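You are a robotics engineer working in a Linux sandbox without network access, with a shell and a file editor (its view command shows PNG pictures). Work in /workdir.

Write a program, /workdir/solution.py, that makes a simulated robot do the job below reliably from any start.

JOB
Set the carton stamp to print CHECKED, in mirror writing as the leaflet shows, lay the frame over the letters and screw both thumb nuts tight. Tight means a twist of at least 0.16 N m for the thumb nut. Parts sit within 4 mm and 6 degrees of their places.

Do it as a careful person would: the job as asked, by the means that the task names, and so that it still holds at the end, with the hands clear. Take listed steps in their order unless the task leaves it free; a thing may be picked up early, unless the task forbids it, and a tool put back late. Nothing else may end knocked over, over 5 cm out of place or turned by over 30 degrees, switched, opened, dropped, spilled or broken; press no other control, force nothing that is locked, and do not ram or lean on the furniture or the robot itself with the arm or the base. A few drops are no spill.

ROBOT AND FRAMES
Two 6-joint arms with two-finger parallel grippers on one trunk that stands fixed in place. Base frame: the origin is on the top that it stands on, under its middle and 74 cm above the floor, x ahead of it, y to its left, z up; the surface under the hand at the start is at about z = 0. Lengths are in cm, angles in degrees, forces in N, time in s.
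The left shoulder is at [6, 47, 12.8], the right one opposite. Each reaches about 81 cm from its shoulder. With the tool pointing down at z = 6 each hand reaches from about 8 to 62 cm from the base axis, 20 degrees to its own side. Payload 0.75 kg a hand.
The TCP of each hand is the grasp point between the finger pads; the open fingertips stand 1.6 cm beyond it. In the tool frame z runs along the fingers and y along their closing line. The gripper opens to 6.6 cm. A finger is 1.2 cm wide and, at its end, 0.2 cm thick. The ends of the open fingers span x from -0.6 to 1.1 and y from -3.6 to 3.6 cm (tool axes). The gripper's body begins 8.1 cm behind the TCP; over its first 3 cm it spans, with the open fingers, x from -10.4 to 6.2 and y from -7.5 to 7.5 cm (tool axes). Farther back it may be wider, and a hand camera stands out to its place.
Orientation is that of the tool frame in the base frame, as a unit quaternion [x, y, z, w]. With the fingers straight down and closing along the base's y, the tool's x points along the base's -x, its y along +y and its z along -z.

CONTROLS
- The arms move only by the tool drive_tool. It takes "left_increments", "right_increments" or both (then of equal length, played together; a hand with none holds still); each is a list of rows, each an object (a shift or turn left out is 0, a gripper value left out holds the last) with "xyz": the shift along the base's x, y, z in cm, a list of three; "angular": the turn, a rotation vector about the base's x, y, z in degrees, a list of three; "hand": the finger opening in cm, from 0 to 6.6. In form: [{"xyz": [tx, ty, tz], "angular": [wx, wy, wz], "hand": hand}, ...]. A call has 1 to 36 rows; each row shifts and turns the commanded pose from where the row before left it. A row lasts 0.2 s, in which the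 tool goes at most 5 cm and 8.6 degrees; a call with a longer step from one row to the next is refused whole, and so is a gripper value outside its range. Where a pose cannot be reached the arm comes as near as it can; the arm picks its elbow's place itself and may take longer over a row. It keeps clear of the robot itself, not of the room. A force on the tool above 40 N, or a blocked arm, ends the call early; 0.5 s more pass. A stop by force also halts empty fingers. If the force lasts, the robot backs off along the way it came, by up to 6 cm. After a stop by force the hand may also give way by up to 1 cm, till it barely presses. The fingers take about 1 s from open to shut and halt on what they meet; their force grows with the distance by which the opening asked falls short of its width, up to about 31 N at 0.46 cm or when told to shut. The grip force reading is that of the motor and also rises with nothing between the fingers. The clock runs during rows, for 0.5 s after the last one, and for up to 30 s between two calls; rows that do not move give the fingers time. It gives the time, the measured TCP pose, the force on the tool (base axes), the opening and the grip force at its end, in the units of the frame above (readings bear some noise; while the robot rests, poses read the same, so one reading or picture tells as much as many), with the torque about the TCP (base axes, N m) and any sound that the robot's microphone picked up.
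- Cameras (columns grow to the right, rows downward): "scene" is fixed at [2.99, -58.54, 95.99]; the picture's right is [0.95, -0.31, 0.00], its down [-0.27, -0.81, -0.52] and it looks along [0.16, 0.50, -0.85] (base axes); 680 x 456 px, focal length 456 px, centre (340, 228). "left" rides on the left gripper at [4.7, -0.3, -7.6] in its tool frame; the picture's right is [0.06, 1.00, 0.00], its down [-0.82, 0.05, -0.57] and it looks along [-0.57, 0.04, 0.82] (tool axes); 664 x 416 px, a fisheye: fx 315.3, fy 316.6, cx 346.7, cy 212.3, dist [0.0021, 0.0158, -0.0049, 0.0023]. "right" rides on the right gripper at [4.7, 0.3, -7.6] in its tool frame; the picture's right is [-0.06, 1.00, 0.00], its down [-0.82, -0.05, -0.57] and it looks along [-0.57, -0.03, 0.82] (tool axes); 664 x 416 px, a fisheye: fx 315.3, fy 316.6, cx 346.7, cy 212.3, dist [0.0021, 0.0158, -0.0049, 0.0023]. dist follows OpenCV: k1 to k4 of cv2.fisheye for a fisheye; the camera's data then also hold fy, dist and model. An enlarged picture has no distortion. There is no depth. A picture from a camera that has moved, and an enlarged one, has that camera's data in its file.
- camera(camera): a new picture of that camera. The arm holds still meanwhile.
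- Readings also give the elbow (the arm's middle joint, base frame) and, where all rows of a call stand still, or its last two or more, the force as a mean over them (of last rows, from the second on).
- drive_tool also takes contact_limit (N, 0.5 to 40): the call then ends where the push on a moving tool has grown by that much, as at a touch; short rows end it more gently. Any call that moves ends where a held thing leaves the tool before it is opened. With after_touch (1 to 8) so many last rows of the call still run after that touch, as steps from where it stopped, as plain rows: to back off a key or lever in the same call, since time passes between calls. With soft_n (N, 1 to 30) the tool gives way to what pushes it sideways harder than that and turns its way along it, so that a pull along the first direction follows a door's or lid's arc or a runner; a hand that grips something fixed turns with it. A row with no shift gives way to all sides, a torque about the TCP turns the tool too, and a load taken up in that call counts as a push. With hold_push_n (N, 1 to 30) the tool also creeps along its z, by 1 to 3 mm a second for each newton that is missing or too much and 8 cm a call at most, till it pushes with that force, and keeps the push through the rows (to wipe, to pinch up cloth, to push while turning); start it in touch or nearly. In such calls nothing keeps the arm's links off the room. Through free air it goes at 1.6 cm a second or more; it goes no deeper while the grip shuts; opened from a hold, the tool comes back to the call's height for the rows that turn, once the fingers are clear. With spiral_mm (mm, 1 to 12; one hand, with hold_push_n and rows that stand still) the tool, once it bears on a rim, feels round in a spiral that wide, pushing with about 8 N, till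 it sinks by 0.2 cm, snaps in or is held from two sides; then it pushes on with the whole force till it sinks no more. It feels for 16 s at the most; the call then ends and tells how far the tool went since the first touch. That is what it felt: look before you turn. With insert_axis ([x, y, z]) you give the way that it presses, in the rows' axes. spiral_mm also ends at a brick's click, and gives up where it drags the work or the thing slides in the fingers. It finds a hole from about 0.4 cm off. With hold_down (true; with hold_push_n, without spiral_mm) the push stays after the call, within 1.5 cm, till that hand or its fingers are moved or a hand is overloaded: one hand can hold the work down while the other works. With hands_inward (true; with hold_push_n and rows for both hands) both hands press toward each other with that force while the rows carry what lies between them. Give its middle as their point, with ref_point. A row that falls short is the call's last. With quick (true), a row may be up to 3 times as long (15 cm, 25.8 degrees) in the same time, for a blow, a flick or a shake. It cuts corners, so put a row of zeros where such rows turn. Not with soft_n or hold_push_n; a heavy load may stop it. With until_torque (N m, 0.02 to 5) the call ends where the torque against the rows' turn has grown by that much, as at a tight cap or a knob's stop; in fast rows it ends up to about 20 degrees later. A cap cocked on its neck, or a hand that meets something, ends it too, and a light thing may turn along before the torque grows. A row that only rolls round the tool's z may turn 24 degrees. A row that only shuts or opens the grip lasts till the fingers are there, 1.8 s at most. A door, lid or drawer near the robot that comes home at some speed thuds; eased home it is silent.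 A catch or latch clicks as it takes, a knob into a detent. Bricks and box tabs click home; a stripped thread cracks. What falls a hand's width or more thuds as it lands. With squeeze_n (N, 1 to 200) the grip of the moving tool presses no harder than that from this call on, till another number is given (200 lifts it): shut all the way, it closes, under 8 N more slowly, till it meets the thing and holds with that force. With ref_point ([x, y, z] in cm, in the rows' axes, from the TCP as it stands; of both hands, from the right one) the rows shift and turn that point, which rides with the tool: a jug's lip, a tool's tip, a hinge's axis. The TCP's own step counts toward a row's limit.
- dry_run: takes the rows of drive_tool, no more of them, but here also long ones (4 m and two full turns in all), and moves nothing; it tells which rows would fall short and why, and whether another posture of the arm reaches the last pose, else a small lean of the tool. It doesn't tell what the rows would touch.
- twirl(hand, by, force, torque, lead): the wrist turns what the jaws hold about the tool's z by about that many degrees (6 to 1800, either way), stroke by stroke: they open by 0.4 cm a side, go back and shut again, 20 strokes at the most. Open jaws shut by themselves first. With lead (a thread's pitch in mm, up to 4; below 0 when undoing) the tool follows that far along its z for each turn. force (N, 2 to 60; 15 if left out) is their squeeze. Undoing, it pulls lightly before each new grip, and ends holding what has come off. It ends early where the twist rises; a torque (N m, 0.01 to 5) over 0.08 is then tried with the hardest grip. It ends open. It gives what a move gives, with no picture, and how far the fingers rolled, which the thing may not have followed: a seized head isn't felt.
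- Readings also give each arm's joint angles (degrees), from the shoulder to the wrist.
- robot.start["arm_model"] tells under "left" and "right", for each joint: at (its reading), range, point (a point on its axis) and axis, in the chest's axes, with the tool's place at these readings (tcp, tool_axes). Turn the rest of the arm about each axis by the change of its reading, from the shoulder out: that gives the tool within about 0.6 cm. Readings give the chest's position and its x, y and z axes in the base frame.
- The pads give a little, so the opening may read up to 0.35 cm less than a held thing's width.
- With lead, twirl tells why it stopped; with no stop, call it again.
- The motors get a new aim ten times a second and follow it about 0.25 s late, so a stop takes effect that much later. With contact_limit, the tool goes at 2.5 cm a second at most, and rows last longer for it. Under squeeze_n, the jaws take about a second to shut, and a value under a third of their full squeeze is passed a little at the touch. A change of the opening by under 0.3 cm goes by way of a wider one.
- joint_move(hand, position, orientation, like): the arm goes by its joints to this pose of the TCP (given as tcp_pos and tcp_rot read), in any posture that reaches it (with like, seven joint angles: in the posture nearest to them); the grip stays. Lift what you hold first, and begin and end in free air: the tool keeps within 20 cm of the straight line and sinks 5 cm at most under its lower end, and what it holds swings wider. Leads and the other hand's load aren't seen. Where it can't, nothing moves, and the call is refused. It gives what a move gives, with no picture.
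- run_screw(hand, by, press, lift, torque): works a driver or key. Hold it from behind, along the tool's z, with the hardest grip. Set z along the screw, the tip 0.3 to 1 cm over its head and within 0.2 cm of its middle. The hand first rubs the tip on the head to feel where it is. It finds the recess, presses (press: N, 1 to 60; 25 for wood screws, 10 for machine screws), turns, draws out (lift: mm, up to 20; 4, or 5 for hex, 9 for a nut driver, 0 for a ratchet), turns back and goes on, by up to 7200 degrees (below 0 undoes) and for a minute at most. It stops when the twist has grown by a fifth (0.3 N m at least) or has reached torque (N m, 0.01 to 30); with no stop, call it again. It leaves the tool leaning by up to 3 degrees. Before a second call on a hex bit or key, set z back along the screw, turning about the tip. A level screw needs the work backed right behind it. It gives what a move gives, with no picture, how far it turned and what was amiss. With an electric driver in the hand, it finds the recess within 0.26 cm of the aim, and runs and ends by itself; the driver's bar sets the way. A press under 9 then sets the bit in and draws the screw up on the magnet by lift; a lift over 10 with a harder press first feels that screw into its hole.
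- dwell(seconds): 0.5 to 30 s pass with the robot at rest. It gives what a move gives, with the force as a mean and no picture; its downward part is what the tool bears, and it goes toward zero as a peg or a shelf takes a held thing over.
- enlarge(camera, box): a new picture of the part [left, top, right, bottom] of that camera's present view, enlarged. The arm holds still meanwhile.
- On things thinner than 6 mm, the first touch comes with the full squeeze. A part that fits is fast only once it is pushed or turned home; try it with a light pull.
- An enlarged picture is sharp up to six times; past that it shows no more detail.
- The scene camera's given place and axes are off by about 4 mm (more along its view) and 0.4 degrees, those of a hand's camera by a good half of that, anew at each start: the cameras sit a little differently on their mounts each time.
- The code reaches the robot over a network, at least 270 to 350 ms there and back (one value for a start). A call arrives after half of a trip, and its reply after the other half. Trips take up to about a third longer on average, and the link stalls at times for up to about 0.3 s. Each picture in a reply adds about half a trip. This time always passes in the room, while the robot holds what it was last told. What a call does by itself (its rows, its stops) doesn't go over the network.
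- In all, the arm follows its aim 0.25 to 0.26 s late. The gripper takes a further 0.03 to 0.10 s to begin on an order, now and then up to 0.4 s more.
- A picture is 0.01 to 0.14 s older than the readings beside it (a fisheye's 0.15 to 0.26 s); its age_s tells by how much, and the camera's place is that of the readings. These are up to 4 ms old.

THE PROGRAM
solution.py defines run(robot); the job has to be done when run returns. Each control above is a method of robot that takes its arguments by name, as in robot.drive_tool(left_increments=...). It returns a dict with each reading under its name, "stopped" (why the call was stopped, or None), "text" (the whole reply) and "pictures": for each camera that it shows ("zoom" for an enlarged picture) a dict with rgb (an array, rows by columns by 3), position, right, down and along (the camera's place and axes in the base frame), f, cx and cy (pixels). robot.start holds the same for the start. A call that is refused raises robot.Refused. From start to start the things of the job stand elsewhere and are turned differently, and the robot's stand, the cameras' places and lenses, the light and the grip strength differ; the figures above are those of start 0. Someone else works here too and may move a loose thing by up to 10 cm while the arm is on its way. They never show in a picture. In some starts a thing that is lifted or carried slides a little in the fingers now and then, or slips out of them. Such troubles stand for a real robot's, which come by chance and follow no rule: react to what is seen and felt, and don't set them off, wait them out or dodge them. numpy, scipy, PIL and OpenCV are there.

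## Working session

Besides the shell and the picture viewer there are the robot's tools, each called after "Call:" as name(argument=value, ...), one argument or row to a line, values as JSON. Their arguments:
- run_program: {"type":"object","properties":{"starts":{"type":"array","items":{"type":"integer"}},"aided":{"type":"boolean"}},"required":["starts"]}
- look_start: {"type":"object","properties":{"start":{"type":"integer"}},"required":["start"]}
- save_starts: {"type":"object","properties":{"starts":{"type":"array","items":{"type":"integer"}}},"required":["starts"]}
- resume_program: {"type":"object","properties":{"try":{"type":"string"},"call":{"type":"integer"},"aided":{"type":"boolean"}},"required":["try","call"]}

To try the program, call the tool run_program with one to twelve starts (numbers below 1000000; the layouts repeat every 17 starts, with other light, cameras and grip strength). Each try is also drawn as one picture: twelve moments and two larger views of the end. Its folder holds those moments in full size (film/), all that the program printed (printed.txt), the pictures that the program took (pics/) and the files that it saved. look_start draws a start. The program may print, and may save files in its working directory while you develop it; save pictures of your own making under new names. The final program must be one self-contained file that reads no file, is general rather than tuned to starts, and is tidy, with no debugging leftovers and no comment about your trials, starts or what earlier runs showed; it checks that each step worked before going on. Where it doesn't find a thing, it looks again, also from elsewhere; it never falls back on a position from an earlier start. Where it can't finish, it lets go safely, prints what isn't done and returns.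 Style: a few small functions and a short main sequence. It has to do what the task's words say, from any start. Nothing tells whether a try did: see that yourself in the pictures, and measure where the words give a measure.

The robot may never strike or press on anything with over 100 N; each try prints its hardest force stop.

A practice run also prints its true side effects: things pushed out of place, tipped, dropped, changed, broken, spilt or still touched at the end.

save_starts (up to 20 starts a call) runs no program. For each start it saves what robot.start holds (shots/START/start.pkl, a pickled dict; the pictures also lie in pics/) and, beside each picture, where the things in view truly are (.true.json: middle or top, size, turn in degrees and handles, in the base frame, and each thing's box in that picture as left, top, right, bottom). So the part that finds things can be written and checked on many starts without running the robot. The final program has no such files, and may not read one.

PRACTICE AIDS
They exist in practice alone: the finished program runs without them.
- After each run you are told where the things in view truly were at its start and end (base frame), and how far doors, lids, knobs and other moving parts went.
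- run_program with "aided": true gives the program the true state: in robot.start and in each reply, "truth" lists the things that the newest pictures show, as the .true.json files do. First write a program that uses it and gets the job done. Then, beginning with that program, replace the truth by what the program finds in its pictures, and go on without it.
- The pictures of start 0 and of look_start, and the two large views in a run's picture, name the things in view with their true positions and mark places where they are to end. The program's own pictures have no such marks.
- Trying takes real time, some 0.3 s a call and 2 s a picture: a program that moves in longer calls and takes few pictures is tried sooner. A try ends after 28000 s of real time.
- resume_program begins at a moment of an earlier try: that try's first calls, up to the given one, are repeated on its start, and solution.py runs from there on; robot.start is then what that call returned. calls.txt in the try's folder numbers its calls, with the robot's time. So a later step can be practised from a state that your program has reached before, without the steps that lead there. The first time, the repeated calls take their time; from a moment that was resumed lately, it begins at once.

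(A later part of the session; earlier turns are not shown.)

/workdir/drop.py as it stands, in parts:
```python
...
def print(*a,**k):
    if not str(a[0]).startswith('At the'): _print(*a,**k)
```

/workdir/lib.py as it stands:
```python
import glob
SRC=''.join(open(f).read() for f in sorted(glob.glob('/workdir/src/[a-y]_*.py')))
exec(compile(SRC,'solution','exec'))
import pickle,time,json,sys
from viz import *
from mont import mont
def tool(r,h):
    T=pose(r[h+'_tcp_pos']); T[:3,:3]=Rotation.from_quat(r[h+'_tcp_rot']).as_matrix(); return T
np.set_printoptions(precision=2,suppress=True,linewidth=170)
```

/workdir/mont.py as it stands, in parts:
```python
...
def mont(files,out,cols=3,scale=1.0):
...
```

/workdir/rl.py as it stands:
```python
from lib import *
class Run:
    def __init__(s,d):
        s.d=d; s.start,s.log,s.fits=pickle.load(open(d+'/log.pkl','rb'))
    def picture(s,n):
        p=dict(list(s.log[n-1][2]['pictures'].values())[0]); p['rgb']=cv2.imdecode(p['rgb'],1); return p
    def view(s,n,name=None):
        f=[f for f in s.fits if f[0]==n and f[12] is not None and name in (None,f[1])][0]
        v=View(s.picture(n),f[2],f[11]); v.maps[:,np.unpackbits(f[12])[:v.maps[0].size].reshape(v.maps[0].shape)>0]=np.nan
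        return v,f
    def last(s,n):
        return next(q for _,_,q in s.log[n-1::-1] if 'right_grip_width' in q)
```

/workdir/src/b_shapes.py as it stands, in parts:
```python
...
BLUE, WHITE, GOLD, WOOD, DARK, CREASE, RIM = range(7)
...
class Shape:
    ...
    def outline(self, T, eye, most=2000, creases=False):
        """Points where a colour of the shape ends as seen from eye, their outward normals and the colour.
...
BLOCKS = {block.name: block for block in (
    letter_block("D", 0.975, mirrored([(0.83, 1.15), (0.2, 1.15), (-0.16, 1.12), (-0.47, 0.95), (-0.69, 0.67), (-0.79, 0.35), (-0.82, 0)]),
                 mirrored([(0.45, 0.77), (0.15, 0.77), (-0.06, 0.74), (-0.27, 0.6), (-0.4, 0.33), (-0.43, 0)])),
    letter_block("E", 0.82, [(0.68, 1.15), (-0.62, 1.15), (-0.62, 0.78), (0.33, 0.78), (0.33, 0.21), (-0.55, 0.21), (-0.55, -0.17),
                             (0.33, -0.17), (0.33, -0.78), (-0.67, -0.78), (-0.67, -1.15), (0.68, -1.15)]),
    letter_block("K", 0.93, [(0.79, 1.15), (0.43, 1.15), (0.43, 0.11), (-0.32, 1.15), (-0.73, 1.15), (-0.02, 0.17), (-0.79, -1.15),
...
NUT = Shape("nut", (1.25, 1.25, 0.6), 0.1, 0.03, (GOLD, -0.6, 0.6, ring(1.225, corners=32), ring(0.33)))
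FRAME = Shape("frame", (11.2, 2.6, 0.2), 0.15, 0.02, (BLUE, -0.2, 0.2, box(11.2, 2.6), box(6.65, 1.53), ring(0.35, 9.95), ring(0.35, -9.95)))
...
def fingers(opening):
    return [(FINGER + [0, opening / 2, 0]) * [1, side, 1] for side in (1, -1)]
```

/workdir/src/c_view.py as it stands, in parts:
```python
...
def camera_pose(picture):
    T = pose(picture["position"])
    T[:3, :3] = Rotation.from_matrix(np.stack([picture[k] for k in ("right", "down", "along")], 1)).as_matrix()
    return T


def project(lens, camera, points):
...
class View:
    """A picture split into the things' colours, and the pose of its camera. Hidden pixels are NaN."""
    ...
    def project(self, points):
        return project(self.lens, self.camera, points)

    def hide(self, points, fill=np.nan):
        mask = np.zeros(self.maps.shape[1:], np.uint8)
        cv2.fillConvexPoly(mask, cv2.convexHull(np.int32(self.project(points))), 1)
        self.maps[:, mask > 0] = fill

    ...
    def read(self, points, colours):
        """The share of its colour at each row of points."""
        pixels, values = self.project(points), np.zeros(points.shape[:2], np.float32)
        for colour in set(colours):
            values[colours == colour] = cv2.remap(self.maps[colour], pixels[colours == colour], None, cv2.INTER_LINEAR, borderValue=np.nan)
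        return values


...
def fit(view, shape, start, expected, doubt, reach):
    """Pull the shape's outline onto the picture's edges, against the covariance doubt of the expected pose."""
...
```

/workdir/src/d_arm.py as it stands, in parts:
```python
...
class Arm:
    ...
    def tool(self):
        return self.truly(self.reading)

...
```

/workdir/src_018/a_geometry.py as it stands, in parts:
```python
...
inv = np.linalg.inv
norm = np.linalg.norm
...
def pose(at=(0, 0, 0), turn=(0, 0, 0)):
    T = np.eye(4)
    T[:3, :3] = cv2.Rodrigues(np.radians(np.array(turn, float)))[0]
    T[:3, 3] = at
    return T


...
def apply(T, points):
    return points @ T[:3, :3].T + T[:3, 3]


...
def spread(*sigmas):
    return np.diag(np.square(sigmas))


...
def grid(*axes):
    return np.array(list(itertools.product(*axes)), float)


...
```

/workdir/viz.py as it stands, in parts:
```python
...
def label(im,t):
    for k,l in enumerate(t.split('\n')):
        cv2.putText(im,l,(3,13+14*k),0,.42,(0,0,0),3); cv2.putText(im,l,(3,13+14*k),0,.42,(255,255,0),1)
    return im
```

View /workdir/v/a.png

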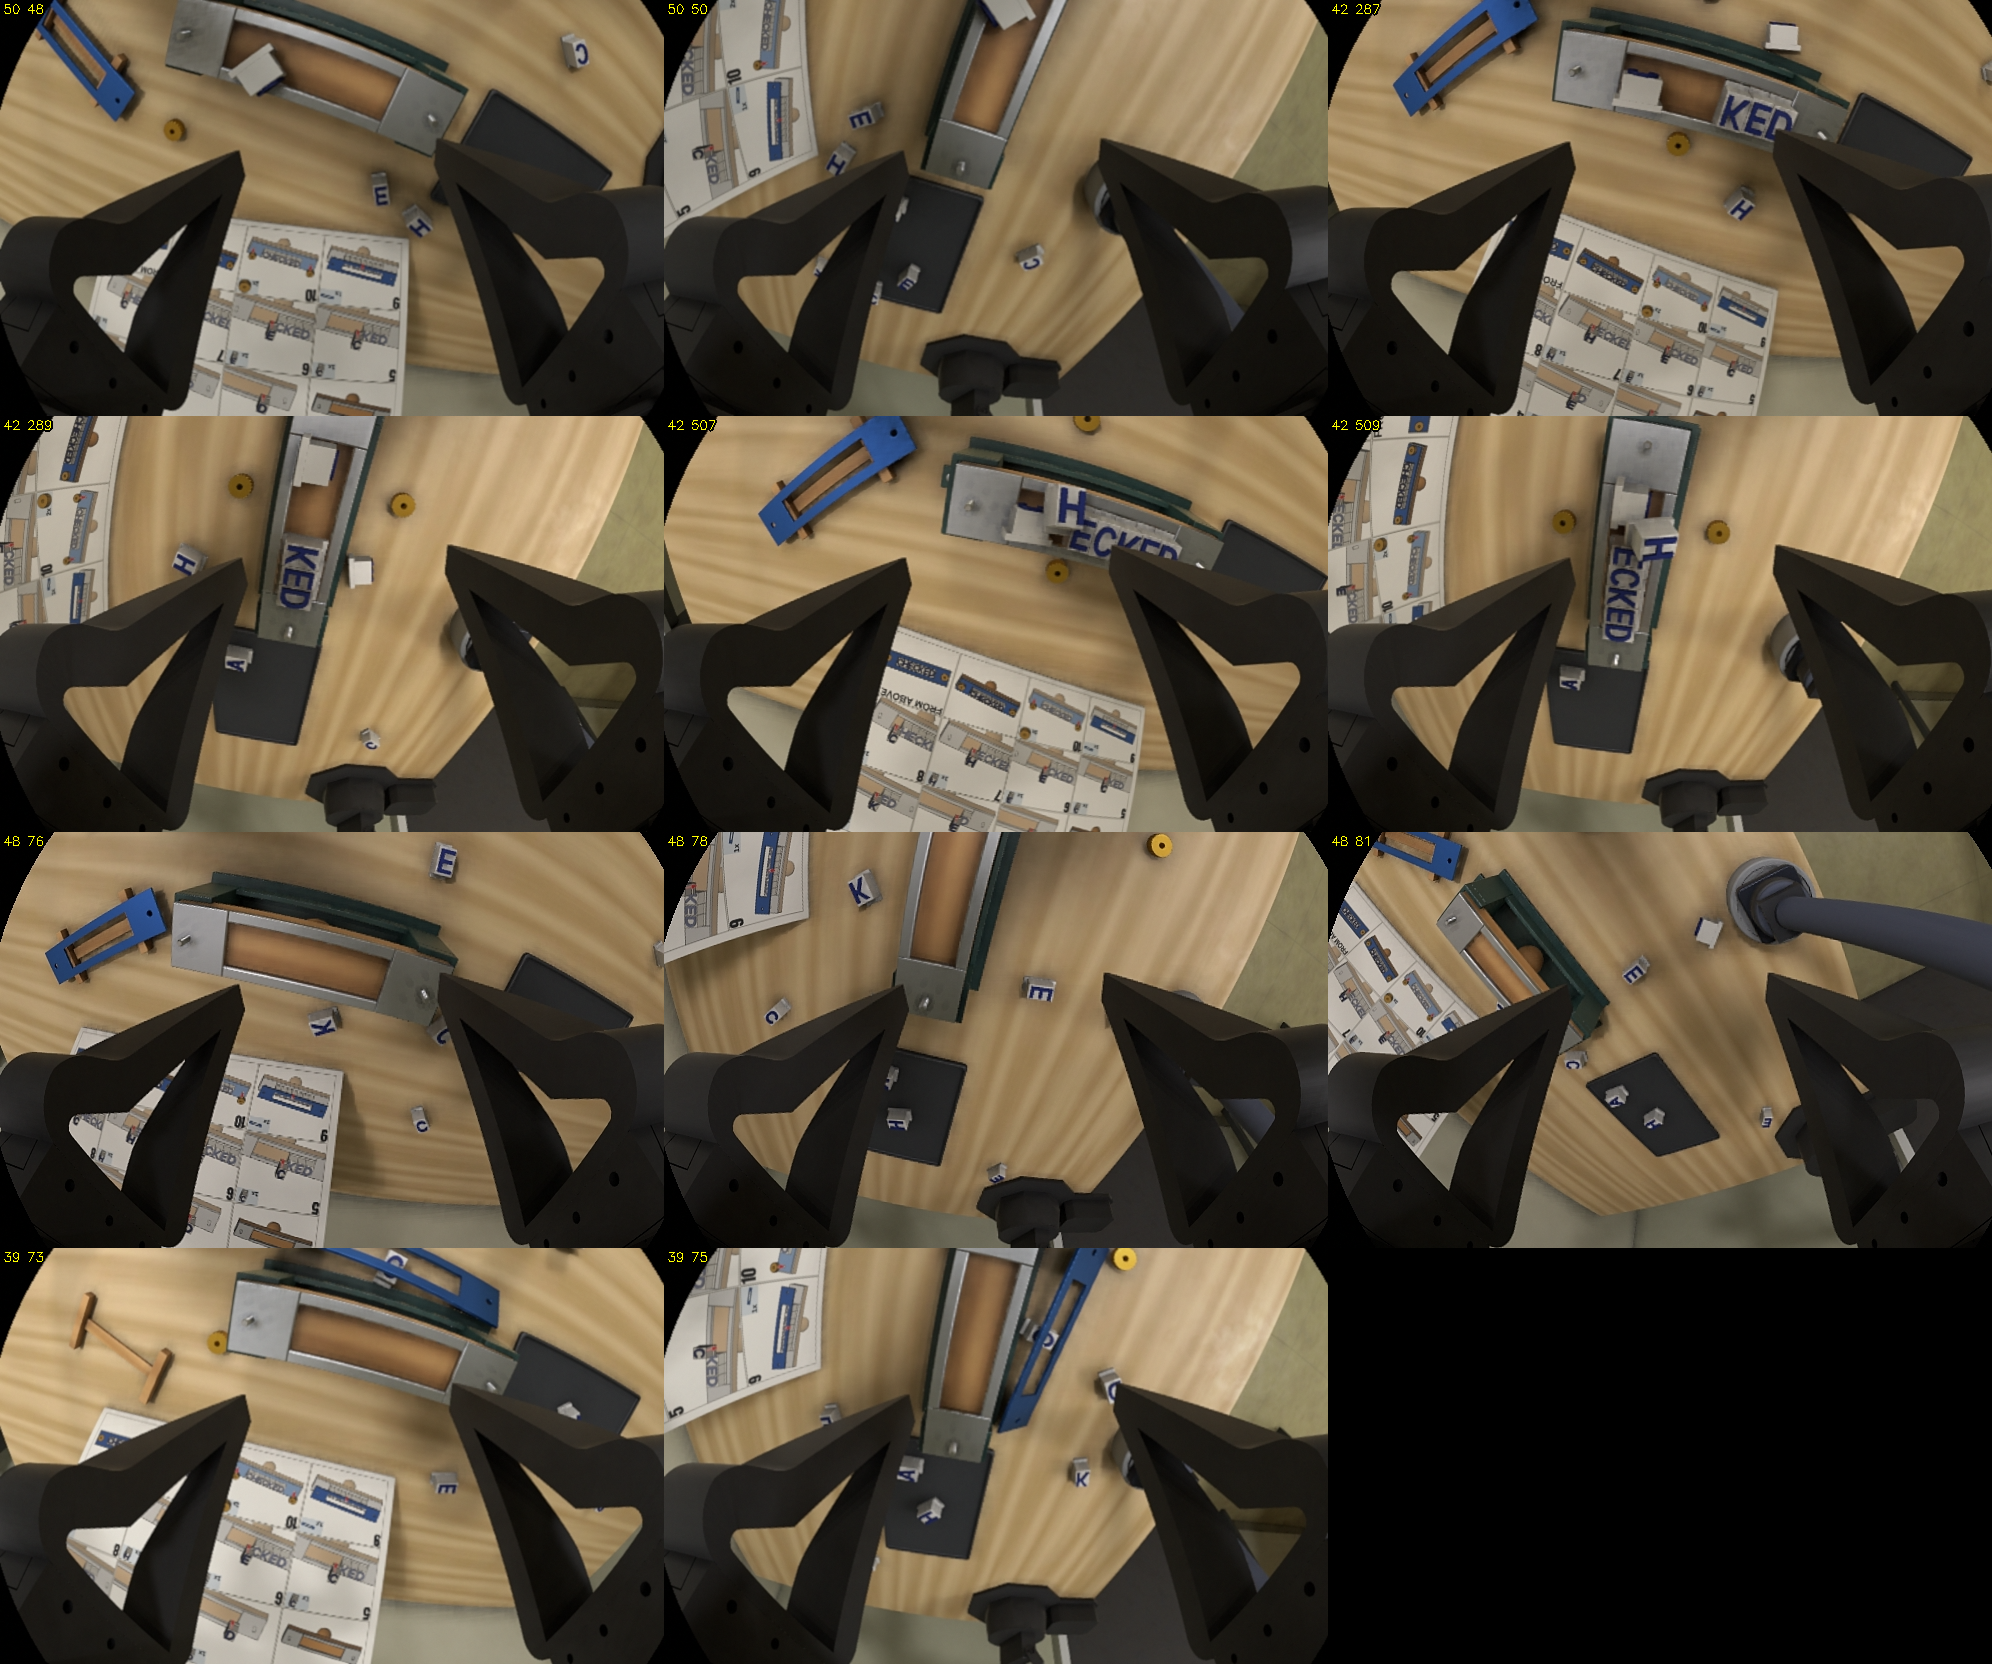

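```bash
cd /workdir; cat > t32.py <<'E'
from rl import *
CASES=[('015_start50',48,'D',(21.2,-13.1,9.9),82),('015_start42',287,'C',(25.5,-14.9,9.7),92),('015_start42',289,'C',(25.5,-14.9,9.7),92),
('015_start42',507,'H',(23.4,-13.4,11.2),27),('015_start42',509,'H',(23.4,-13.4,11.2),27),('015_start48',81,'D',(8.5,0.1,1.0),90),
('015_start42',289,'E',(18,-10,0.8),90),('015_start39',73,'frame',(17.4,-9.9,2.0),45),('015_start39',75,'frame',(17.4,-9.9,2.0),45),
('019_start36',857,'nut',(30.1,0.2,10.8),45),('019_start36',862,'nut',(30.1,0.2,10.8),45),('019_start36',864,'nut',(30.1,0.2,10.8),45)]
SH={**BLOCKS,'nut':NUT,'frame':FRAME}
RUNS={}
def getview(d,n):
    r=RUNS.setdefault(d,None) or Run('runs/'+d); RUNS[d]=r
    p=r.picture(n); side=r.log[n-1][1]['camera']
    f=min((f for f in r.fits if f[0]>0 and r.log[f[0]-1][1].get('camera')==side and f[11] is not None),key=lambda f:abs(f[0]-n))
    cam=f[2] if f[0]==n else camera_pose(p)@inv(camera_pose(r.picture(f[0])))@f[2]
    v=View(p,cam,f[11])
    q=r.last(n); T=tool(q,side); T=cam@inv(camera_pose(p))@T
    for fg in fingers(q[side+'_grip_width']): v.hide(apply(T,fg))
    return v
def draw(v,shape,T,text,size=330,half=3.5):
    c=v.project(T[None,:3,3])[0]; h=int(max(half,shape.half[0]*1.1)*v.lens['f']/norm(T[:3,3]-v.eye)); sc=size/(2*h)
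    M=np.array([[sc,0,size/2-sc*c[0]],[0,sc,size/2-sc*c[1]]]); im=cv2.warpAffine(v.lens['rgb'],M,(size,size),flags=cv2.INTER_CUBIC)
    for u in v.project(shape.outline(T,v.eye,creases=True)[0])@M[:,:2].T+M[:,2]: cv2.circle(im,(int(u[0]),int(u[1])),1,(255,0,0),-1)
    return label(im,text)
def search2(view,shape,poses,reach,step,creases):
    shifts=grid(*[np.arange(-reach,reach+step/2,step)]*2,[0]); found=[]
    for T in poses:
        points,normals,colours=view.outline(shape,T,most=150,creases=creases)
        inner,outer=(view.read((points+side*0.7*step*normals)[:,None]+shifts,colours) for side in (-1,1))
        d=inner-outer; d=np.where((colours>=CREASE)[:,None],np.minimum(abs(d)*creases,1),d)
        seen=np.isfinite(d).sum(0)
        score=np.nansum(d,0)/(0.6*seen+0.4*len(points)+1e-6)
        found.append((score.max(),pose(shifts[score.argmax()])@T))
    return sorted(found,key=lambda f:-f[0])
def attitudes(shape):
    if shape is FRAME: return [pose(turn=(0,0,y))@pose(turn=(0,b,0))@pose(turn=(a,0,0)) for y,b,a in grid(range(0,180,5),range(-60,61,15),range(-60,61,30))]
    if shape is NUT: return [pose()]+[pose(turn=(0,0,y))@pose(turn=(t,0,0)) for t,y in grid((22,45,67,90),range(0,360,20))]
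    return [pose(turn=(0,0,y))@pose(turn=(t,0,0))@pose(turn=(0,0,s)) for t in range(0,181,30) for s in range(0,360 if t%180 else 1,30 if 50<t<130 else 45) for y in range(0,360,15)]
if __name__=='__main__':
  ims=[]
  for d,n,name,at,tilt in CASES:
    v=getview(d,n); shape=SH[name]; at=np.array(at)+[0.3,0.3,0]; reach=2.5 if shape is FRAME else 1.2
    for cr in (0,2):
        t0=time.process_time(); poses=[pose(at)@A for A in attitudes(shape)]
        res=search2(v,shape,poses,reach,reach/6,cr); t1=time.process_time()
        fits=[fit(v,shape,T,T,spread(1,1,0.7,15,15,15),0.4*reach) for _,T in res[:12]]
        k=int(np.argmax([f.share for f in fits])); f=fits[k]
        print(d,n,name,cr,len(poses),'%.1fs %.1fs'%(t1-t0,time.process_time()-t1),'score %.2f rank %d'%(res[0][0],k),f.pose[:3,3]-at,'tilt %.0f/%d'%(np.degrees(np.arccos(f.pose[2,2])),tilt),'sh %.2f bl %.2f'%(f.share,f.blue),np.sort([f.share for f in fits])[::-1][:6],flush=True)
        ims.append(draw(v,shape,f.pose,'%s %d %s c%d %.2f'%(d[-2:],n,name,cr,f.share)))
  mont(ims,'v/a.png',6)
E
python3 t32.py
```

```text
015_start50 48 D 0 1296 4.1s 0.4s score 0.59 rank 7 [ 0.14 -0.62 -0.03] tilt 92/82 sh 0.90 bl 0.66 [0.9  0.85 0.82 0.77 0.75 0.74]
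015_start50 48 D 2 1296 5.6s 0.4s score 0.63 rank 7 [ 0.15 -0.62 -0.04] tilt 91/82 sh 0.91 bl 0.68 [0.91 0.89 0.86 0.76 0.75 0.74]
015_start42 287 C 0 1296 5.5s 0.4s score 0.46 rank 5 [ 0.12  0.22 -0.07] tilt 106/92 sh 0.92 bl 0.71 [0.92 0.86 0.84 0.77 0.68 0.67]
015_start42 287 C 2 1296 5.7s 0.4s score 0.61 rank 3 [ 0.11  0.22 -0.09] tilt 104/92 sh 0.92 bl 0.75 [0.92 0.92 0.91 0.86 0.84 0.6 ]
015_start42 289 C 0 1296 5.4s 0.3s score 0.43 rank 0 [ 0.02  0.22 -0.59] tilt 93/92 sh 0.90 bl 0.61 [0.9  0.77 0.73 0.68 0.63 0.63]
015_start42 289 C 2 1296 5.2s 0.4s score 0.68 rank 3 [ 0.02  0.22 -0.59] tilt 93/92 sh 0.90 bl 0.61 [0.9  0.83 0.81 0.77 0.71 0.7 ]
015_start42 507 H 0 1296 4.9s 0.6s score 0.54 rank 10 [ 0.07  0.14 -0.03] tilt 27/27 sh 0.66 bl 0.91 [0.66 0.66 0.66 0.66 0.65 0.65]
015_start42 507 H 2 1296 6.5s 0.4s score 0.67 rank 1 [-0.72 -1.35  0.55] tilt 173/27 sh 0.74 bl 0.00 [0.74 0.74 0.72 0.72 0.67 0.67]
015_start42 509 H 0 1296 5.1s 0.4s score 0.51 rank 0 [ 0.08  0.07 -0.19] tilt 27/27 sh 0.74 bl 0.92 [0.74 0.74 0.72 0.72 0.66 0.66]
015_start42 509 H 2 1296 6.3s 0.4s score 0.59 rank 8 [ 0.08  0.3  -0.35] tilt 132/27 sh 0.72 bl 0.70 [0.72 0.71 0.66 0.61 0.57 0.55]
015_start48 81 D 0 1296 4.1s 0.4s score 0.51 rank 10 [-0.7  -0.18 -0.14] tilt 101/90 sh 0.88 bl 0.53 [0.88 0.88 0.83 0.71 0.71 0.7 ]
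015_start48 81 D 2 1296 5.9s 0.4s score 0.51 rank 2 [-0.67 -0.24 -0.02] tilt 98/90 sh 0.74 bl 0.73 [0.74 0.71 0.63 0.62 0.54 0.54]
015_start42 289 E 0 1296 6.5s 0.4s score 0.03 rank 3 [ 0.56 -1.41 -0.2 ] tilt 151/90 sh 0.31 bl 0.00 [0.31 0.31 0.3  0.29 0.28 0.25]
015_start42 289 E 2 1296 6.2s 0.4s score 0.32 rank 6 [ 1.13 -0.09 -0.01] tilt 177/90 sh 0.43 bl 0.00 [0.43 0.43 0.41 0.41 0.41 0.41]
015_start39 73 frame 0 1620 8.3s 0.7s score 0.56 rank 8 [0.89 1.17 0.08] tilt 56/45 sh 0.77 bl 0.77 [0.77 0.77 0.76 0.76 0.74 0.73]
015_start39 73 frame 2 1620 7.9s 0.6s score 0.56 rank 8 [0.89 1.17 0.08] tilt 56/45 sh 0.77 bl 0.77 [0.77 0.77 0.76 0.76 0.74 0.73]
015_start39 75 frame 0 1620 7.4s 0.6s score 0.87 rank 0 [0.08 2.77 0.22] tilt 75/45 sh 0.89 bl 0.89 [0.89 0.79 0.76 0.76 0.73 0.68]
015_start39 75 frame 2 1620 7.5s 0.6s score 0.87 rank 0 [0.08 2.77 0.22] tilt 75/45 sh 0.89 bl 0.89 [0.89 0.79 0.76 0.76 0.73 0.68]
019_start36 857 nut 0 73 0.1s 0.2s score 0.65 rank 9 [-0.28 -0.14 -0.2 ] tilt 44/45 sh 0.94 bl 0.00 [0.94 0.94 0.94 0.94 0.94 0.75]
019_start36 857 nut 2 73 0.3s 0.5s score 0.91 rank 3 [-0.28 -0.16 -0.16] tilt 44/45 sh 0.94 bl 0.00 [0.94 0.94 0.94 0.94 0.94 0.94]
019_start36 862 nut 0 73 0.2s 0.2s score 0.59 rank 9 [-0.34 -0.29 -0.4 ] tilt 22/45 sh 0.85 bl 0.00 [0.85 0.78 0.73 0.72 0.72 0.71]
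019_start36 862 nut 2 73 0.2s 0.3s score 0.93 rank 5 [-0.27 -0.3  -0.58] tilt 16/45 sh 0.81 bl 0.00 [0.81 0.81 0.8  0.76 0.74 0.74]
019_start36 864 nut 0 73 0.2s 0.3s score 0.61 rank 9 [-0.2  -0.35 -0.57] tilt 46/45 sh 0.87 bl 0.00 [0.87 0.86 0.85 0.81 0.8  0.8 ]
019_start36 864 nut 2 73 0.3s 0.2s score 0.94 rank 0 [-0.24 -0.35 -0.35] tilt 27/45 sh 0.90 bl 0.00 [0.9  0.9  0.86 0.85 0.85 0.8 ]
```

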